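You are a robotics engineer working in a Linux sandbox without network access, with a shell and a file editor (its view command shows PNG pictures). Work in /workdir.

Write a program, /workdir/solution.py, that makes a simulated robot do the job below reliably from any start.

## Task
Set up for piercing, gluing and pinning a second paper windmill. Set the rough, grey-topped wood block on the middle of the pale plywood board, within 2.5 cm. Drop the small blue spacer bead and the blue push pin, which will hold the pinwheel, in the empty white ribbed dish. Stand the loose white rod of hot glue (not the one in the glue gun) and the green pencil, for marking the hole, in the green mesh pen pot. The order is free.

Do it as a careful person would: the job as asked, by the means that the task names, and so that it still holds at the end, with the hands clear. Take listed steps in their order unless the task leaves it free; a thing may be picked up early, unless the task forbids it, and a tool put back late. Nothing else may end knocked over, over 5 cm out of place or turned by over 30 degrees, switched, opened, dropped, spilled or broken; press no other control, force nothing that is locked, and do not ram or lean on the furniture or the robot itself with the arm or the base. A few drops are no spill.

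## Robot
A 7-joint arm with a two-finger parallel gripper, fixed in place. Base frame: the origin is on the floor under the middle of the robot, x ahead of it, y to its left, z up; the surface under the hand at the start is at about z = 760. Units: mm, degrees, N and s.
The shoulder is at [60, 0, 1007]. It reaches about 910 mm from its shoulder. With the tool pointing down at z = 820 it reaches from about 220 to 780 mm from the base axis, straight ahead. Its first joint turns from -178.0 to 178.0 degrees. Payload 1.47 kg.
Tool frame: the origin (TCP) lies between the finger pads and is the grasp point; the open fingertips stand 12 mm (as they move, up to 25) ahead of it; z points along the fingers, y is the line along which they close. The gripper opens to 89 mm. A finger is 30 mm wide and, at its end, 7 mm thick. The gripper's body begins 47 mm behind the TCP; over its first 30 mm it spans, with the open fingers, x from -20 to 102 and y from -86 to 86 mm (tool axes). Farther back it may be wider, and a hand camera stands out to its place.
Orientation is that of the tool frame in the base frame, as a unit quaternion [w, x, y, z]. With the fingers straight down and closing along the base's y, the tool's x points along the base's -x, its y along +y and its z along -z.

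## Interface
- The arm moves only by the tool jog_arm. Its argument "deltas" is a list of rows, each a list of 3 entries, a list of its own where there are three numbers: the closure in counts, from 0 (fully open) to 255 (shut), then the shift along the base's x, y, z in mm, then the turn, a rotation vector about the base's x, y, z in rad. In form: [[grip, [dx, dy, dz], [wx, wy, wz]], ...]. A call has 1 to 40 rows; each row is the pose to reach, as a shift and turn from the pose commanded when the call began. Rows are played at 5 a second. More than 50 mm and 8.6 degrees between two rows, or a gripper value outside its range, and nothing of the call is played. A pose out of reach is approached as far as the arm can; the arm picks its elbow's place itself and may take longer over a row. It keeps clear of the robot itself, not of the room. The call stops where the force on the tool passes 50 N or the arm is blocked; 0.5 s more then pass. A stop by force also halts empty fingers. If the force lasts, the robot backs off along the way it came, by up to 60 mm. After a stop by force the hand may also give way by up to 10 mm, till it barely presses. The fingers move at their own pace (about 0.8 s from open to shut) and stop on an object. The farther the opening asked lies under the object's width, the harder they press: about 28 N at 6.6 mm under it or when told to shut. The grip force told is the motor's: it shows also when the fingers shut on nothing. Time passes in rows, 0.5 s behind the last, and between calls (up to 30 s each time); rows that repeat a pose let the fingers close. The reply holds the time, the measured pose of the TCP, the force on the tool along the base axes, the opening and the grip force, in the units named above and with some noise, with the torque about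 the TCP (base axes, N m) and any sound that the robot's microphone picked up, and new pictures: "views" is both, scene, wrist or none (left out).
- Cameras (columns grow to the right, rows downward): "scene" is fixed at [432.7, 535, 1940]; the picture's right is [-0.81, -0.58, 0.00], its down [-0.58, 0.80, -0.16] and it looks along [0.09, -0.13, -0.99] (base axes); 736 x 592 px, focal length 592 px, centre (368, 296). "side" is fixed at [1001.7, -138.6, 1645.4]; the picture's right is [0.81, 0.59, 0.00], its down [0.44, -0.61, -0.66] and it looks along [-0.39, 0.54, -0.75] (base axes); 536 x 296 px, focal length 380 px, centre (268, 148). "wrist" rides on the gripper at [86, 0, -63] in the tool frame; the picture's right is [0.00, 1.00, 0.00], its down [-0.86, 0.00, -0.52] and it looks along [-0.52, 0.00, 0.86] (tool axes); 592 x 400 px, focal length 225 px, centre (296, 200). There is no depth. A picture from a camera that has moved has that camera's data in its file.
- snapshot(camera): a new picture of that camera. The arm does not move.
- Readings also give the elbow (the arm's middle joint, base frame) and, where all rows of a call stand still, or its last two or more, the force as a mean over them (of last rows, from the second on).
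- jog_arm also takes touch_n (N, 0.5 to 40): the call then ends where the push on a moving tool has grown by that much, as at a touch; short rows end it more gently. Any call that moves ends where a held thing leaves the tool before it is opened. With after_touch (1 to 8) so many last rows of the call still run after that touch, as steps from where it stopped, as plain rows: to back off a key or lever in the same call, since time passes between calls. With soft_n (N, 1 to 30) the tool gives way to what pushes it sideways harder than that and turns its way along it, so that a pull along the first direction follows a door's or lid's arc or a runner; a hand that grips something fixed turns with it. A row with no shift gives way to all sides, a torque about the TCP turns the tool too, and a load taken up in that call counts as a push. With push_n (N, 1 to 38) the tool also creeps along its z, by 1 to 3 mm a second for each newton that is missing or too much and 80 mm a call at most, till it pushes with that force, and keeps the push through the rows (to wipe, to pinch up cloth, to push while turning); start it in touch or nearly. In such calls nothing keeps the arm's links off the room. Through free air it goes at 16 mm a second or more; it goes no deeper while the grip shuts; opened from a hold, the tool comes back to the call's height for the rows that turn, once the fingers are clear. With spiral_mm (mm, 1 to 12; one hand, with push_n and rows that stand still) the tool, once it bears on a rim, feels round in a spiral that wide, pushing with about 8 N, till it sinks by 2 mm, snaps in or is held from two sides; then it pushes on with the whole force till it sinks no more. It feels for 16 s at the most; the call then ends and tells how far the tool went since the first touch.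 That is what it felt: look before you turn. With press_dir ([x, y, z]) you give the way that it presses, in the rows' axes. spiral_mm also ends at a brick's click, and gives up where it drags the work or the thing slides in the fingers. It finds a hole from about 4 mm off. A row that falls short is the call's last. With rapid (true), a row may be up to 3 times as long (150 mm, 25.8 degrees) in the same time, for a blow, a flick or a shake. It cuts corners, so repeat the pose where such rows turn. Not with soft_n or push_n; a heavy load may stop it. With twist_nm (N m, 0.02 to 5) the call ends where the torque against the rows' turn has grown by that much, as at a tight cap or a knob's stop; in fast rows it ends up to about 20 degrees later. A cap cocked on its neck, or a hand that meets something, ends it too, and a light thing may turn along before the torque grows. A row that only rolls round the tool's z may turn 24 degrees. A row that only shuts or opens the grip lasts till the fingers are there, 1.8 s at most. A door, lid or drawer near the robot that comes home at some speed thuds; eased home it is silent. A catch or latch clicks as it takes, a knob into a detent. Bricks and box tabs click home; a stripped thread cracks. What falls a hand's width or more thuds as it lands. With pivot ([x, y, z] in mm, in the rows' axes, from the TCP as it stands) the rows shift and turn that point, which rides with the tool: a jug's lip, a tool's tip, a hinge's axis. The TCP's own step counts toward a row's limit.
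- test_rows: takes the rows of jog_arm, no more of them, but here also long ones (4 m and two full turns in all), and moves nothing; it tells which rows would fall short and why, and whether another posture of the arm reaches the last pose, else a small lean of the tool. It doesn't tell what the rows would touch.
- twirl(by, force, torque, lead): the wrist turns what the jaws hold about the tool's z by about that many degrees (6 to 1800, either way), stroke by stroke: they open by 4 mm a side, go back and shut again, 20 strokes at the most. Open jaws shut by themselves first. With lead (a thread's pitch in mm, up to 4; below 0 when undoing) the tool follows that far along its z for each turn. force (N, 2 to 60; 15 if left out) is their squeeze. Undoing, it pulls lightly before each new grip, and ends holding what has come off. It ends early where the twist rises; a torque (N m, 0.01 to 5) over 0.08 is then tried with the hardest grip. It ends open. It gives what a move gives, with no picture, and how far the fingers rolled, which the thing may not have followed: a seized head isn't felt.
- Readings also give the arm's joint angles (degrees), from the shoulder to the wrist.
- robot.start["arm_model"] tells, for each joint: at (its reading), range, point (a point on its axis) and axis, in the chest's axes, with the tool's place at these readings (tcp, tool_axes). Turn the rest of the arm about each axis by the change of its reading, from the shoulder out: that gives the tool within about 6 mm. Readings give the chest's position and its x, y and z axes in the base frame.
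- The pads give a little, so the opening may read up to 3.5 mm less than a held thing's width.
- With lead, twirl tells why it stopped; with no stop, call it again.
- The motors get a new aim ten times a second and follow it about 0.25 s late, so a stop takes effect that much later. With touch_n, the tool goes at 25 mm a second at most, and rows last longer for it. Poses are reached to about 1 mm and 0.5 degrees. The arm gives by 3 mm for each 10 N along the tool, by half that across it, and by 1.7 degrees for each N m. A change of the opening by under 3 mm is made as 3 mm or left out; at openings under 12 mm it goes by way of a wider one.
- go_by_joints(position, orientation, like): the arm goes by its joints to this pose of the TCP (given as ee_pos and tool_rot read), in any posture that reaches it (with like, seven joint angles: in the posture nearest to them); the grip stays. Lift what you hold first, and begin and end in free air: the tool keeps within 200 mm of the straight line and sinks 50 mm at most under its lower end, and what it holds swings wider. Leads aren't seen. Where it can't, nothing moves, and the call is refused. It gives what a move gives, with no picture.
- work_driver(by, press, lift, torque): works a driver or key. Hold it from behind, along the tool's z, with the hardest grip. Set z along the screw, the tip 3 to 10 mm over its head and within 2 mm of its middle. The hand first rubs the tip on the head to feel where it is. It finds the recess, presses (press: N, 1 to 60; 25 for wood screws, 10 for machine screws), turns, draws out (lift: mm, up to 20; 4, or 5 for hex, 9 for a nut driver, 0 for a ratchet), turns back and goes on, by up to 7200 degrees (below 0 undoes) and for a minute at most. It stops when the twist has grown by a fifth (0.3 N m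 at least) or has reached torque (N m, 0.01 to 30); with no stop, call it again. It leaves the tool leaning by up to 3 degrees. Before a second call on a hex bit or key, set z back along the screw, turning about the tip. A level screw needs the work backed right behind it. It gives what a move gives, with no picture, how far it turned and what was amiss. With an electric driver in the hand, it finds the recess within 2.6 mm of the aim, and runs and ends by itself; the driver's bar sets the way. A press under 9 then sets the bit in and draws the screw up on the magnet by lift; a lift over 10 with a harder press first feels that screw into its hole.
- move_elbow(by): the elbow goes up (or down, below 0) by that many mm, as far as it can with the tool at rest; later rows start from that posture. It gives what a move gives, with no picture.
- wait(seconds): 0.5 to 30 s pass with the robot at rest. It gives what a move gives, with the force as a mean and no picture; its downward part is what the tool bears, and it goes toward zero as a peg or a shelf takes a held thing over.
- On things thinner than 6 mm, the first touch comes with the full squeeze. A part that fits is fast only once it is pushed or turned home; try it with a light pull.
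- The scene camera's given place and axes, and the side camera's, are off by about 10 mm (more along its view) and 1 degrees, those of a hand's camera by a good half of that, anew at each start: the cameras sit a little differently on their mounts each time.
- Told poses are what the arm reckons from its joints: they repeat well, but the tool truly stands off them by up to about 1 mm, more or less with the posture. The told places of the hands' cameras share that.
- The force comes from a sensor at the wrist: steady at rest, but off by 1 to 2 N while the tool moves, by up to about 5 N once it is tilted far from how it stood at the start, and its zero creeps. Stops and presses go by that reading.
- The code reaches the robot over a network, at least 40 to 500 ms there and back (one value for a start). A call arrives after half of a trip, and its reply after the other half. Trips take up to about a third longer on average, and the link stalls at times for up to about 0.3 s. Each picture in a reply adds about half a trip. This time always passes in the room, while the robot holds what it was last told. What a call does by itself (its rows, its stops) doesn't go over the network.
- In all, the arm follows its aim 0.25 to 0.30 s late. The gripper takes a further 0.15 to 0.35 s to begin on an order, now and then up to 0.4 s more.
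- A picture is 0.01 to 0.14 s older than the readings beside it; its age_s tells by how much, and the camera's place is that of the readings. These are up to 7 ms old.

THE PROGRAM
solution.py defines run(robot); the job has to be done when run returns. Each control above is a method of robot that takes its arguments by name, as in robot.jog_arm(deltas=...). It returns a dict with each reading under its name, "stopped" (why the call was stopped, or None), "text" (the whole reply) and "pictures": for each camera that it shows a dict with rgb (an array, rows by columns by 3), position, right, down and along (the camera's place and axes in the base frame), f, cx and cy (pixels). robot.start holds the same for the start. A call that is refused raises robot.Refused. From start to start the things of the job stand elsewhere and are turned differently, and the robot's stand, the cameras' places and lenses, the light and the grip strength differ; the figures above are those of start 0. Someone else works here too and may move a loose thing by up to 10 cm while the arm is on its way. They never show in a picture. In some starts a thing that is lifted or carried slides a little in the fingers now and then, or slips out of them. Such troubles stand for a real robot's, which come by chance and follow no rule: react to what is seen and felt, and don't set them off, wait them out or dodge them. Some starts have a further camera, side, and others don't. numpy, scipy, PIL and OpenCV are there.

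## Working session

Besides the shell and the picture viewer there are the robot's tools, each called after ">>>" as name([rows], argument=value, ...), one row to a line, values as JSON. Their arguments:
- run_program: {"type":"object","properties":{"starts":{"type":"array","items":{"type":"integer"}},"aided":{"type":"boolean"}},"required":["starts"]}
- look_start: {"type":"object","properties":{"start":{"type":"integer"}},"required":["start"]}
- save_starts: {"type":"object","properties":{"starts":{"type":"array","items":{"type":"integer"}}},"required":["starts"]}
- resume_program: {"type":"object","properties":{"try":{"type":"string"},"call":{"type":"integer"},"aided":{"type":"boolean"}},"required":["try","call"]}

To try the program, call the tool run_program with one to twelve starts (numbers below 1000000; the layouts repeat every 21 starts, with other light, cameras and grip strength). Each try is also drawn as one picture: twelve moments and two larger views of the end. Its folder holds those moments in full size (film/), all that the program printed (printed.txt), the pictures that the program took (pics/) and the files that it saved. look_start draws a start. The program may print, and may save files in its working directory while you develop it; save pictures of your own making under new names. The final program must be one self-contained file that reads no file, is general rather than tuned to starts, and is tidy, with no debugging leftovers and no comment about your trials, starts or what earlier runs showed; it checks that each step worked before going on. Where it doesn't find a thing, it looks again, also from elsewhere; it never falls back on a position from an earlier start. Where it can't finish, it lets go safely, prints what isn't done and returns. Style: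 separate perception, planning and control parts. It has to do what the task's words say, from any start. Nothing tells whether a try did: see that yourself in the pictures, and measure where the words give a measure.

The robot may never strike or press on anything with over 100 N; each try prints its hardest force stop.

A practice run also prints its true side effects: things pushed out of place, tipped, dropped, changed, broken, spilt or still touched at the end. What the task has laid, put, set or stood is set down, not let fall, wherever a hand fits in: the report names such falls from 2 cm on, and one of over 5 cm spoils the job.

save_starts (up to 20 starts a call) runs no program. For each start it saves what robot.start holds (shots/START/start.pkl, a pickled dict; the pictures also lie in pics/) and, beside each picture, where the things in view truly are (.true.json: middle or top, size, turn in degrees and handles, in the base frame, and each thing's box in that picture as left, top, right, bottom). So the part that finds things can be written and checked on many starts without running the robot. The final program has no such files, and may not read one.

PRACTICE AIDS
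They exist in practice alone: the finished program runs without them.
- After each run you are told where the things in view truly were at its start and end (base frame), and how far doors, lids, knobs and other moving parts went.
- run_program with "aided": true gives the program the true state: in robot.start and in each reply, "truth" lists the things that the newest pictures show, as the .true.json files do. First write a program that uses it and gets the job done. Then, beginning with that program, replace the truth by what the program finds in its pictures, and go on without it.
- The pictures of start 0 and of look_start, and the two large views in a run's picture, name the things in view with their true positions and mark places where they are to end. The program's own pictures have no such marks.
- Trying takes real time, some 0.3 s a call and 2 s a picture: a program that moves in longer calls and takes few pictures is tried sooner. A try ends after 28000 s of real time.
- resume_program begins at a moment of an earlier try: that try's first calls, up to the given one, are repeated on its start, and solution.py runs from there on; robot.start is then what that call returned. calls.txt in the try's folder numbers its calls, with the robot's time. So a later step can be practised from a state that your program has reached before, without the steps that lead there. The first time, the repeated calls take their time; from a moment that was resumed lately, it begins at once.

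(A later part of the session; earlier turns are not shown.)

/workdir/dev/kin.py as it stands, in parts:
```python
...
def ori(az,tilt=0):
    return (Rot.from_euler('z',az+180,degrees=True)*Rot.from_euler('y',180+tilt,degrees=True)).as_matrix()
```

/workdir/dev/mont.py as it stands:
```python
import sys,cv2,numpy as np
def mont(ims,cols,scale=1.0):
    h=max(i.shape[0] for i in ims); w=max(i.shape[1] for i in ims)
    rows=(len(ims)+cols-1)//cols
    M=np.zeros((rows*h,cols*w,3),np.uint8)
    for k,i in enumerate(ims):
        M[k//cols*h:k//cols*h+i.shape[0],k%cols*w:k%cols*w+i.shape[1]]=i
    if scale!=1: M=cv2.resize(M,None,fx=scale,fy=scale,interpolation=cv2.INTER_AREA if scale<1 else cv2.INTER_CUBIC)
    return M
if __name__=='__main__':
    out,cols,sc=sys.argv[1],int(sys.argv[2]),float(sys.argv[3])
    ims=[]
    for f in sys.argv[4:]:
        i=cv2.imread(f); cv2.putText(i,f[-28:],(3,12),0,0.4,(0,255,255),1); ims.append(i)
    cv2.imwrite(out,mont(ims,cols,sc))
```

View /workdir/view/a.png

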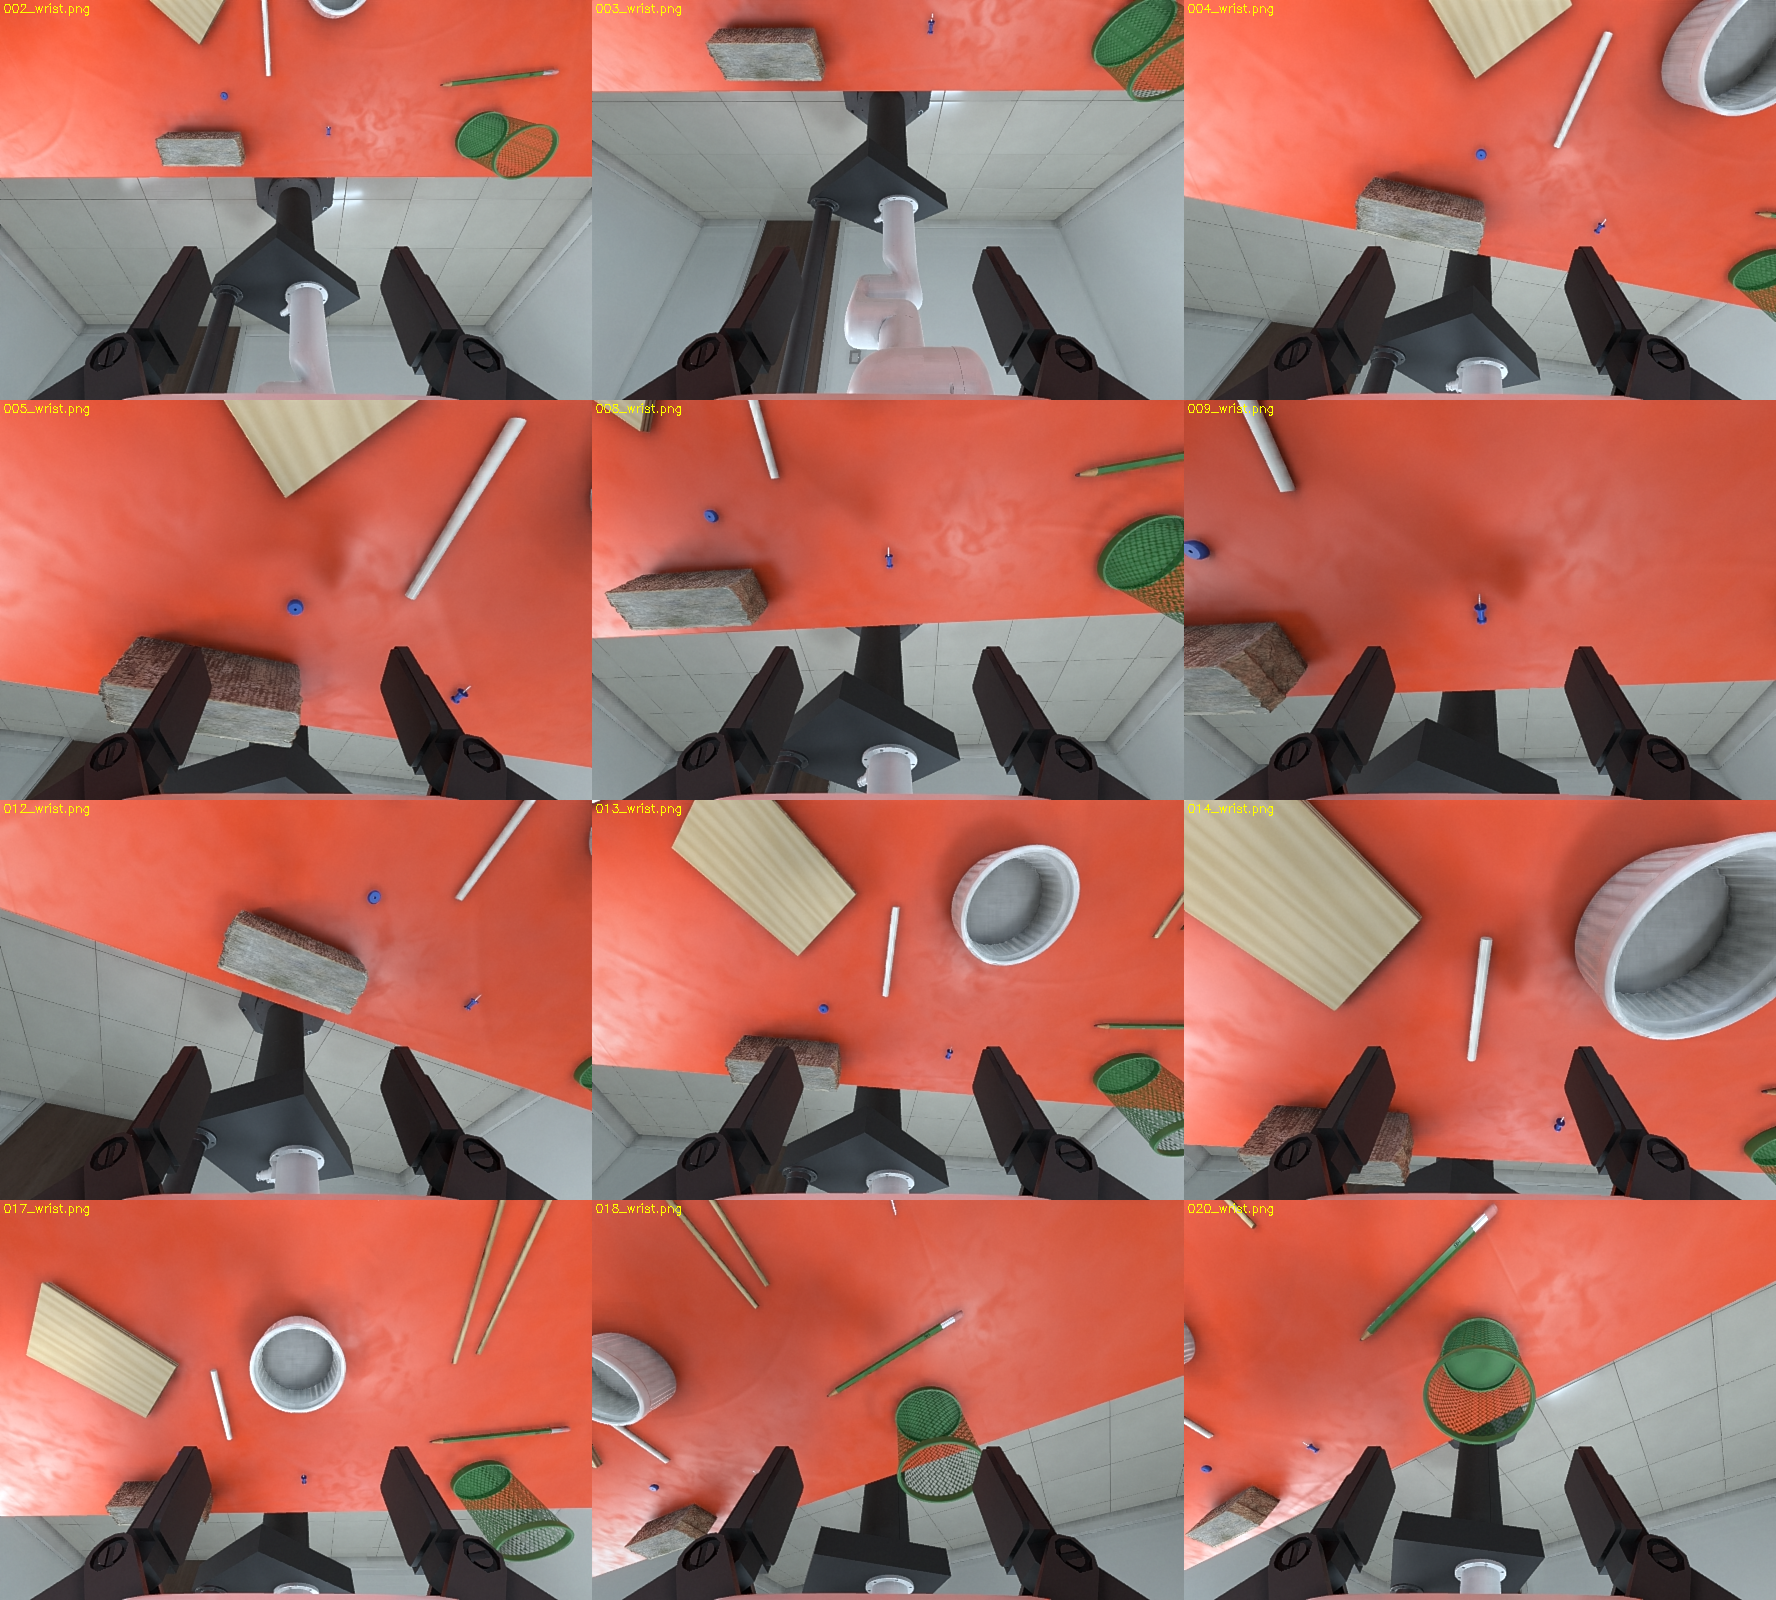

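```bash
cd /workdir; python3 - <<'E'
import cv2,numpy as np,sys
sys.path.insert(0,'dev'); from mont import mont
ims=[]
for f,x0 in (('runs/004_start0/pics/005_wrist.png',360),('runs/003_start0/pics/002_wrist.png',300),('runs/003_start0/pics/006_wrist.png',226)):
    i=cv2.imread(f)[190:400,x0:x0+160]
    i=(255*(i/255.)**0.55).astype(np.uint8)
    ims.append(cv2.resize(i,None,fx=4,fy=4,interpolation=cv2.INTER_CUBIC))
cv2.imwrite('view/a.png',mont(ims,3))
E
cd runs/004_start0/pics; python3 ../../../dev/mont.py ../../../view/b.png 3 0.9 025_wrist.png 031_wrist.png 041_wrist.png 031_scene.png 041_scene.png 042_side.png
```

```text
(no output)
```

View /workdir/view/a.png

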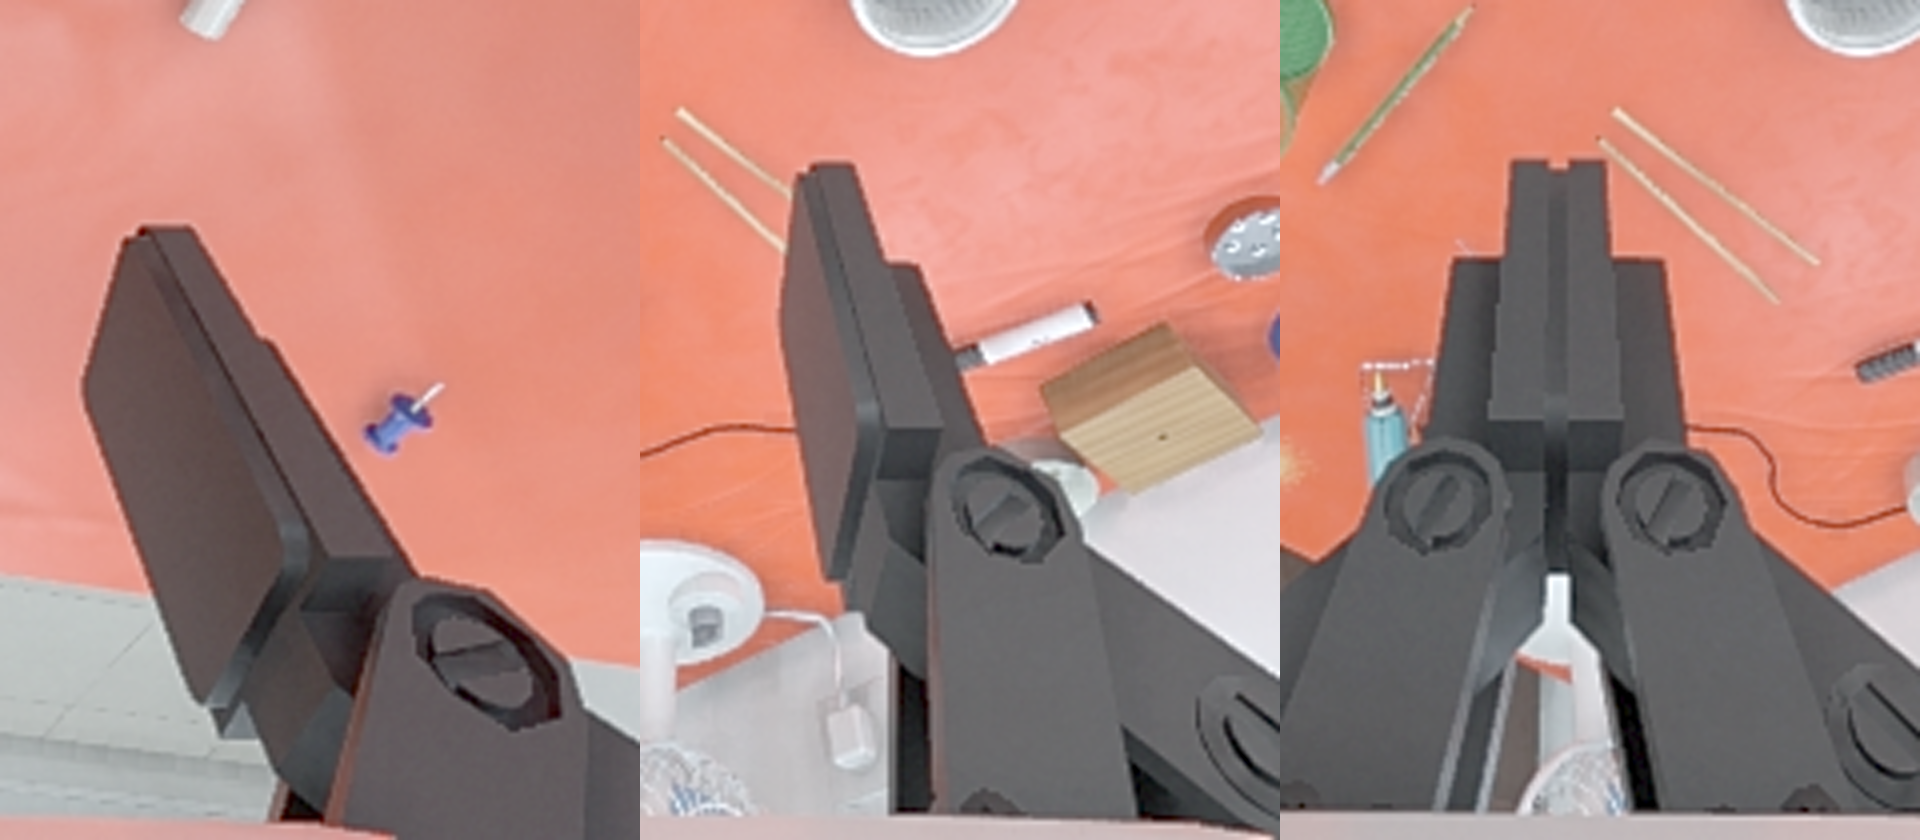

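View /workdir/view/b.png

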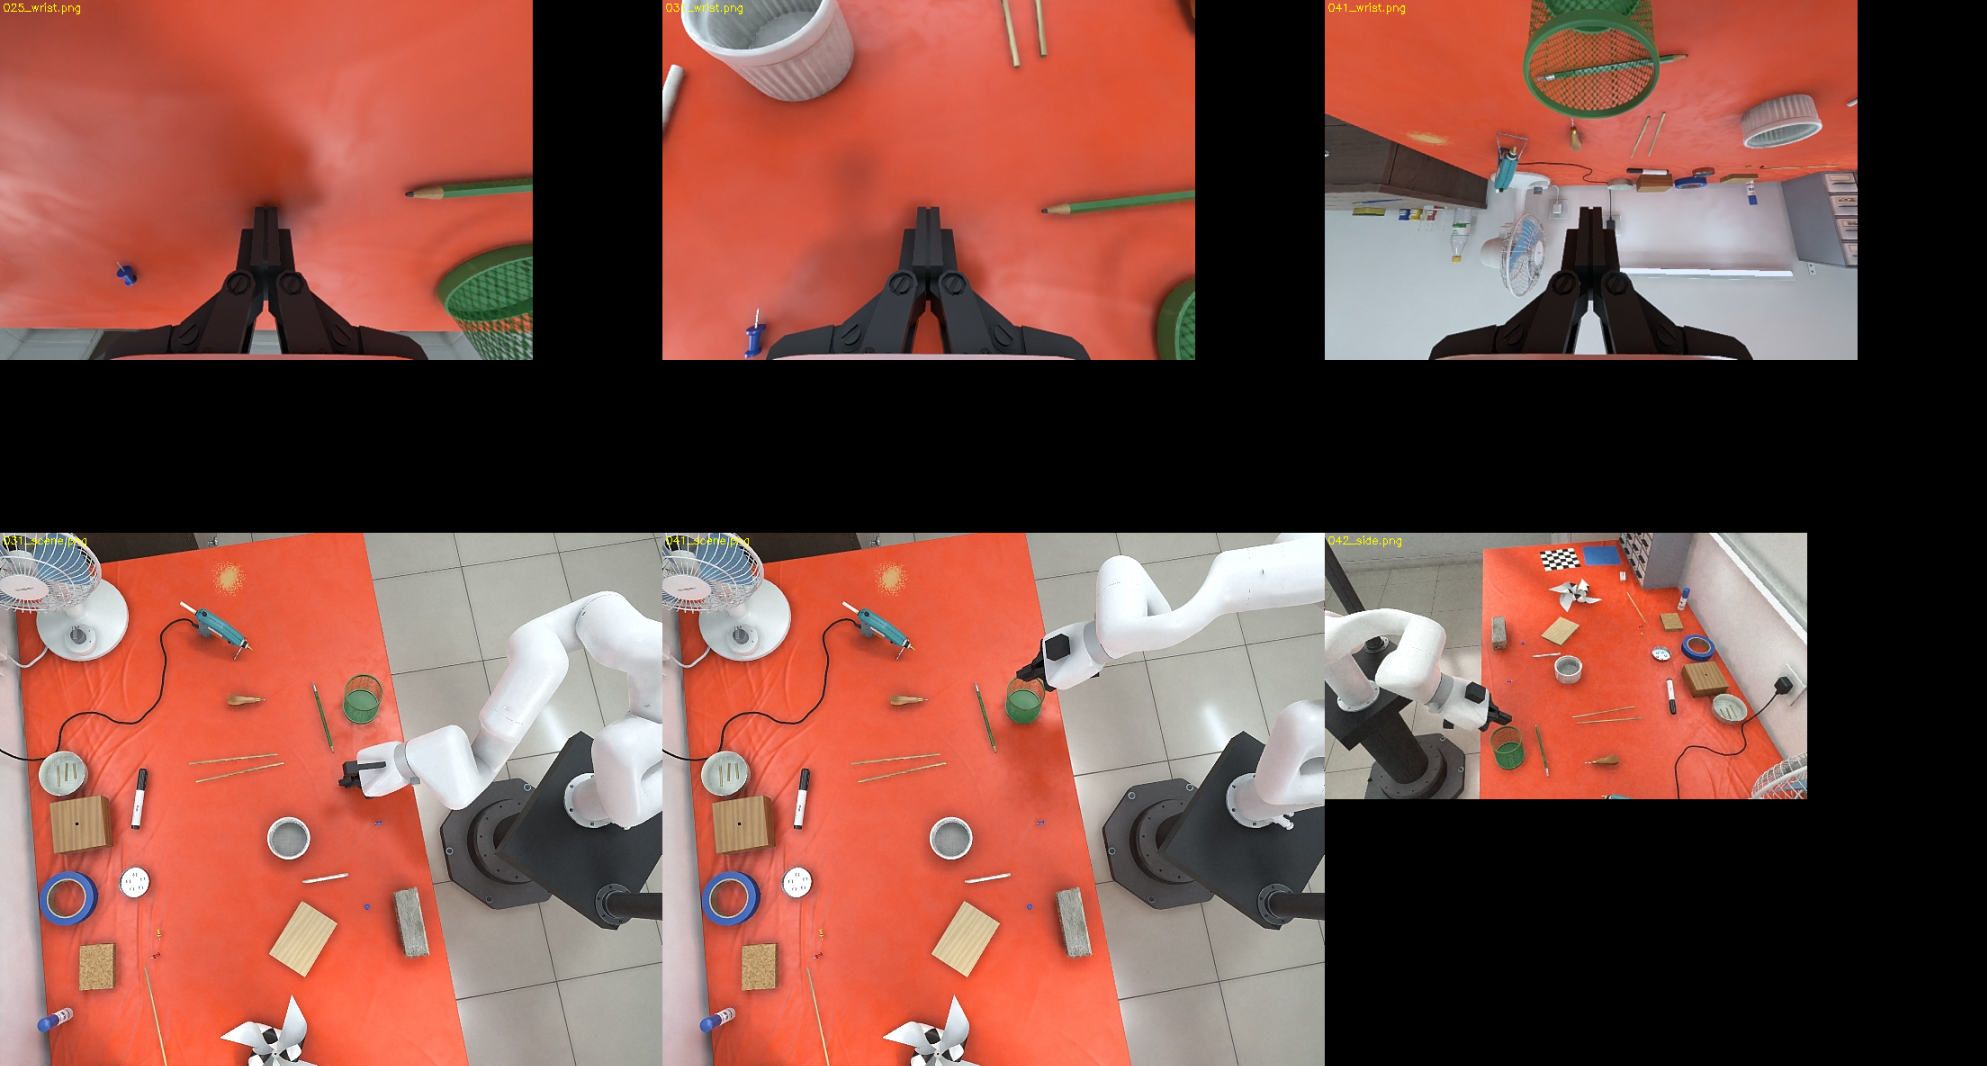

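```bash
cd /workdir; cat > dev/cam.py <<'E'
import json,cv2,numpy as np
def load(f):
    c=json.load(open(f.replace('.png','.json'))); c={k:np.array(v) if isinstance(v,list) else v for k,v in c.items()}
    c['rgb']=cv2.imread(f)[...,::-1].copy(); return c
def proj(c,P):
    d=np.asarray(P,float)-c['position']; z=d@c['along']
    return np.stack([c['cx']+c['f']*(d@c['right'])/z,c['cy']+c['f']*(d@c['down'])/z],-1)
E
python3 - <<'E'
import cv2,numpy as np,sys,pickle
sys.path.insert(0,'dev'); from mont import mont; from cam import *; from kin import *
ims=[]
L=[('runs/004_start0/pics/033_side.png',[530,290,787.6],ori(45,45)),('runs/004_start0/pics/042_side.png',[612,130,960],ori(-140,-45)),('runs/004_start0/pics/041_scene.png',[612,130,960],ori(-140,-45))]
for s in (17,1,5):
    d=pickle.load(open(f'shots/{s}/start.pkl','rb')); L.append((f'shots/{s}/pics/000_scene.png',d['ee_pos'],ori(180)))
for f,p,R in L:
    c=load(f); p=np.array(p)
    m=proj(c,p+R@[0,0,-100]); r=int(160*c['f']/np.linalg.norm(c['position']-p)); k=640/(2*r)
    M=np.array([[k,0,-k*(m[0]-r)],[0,k,-k*(m[1]-r)]])
    i=cv2.warpAffine(c['rgb'][...,::-1].copy(),M,(640,640),flags=cv2.INTER_CUBIC)
    for z in (0,-50,-100,-150,-200):
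        for x in (-75,-50,0,50,100):
            u=proj(c,p+R@[x,0,z])-.5; u=M@np.r_[u,1]; cv2.circle(i,tuple(u.astype(int).tolist()),3,(0,255,0) if x<0 else (255,0,0) if x>0 else (0,255,255),-1)
    ims.append(i)
cv2.imwrite('view/a.png',mont(ims,3,0.8))
E
```

```text
(no output)
```

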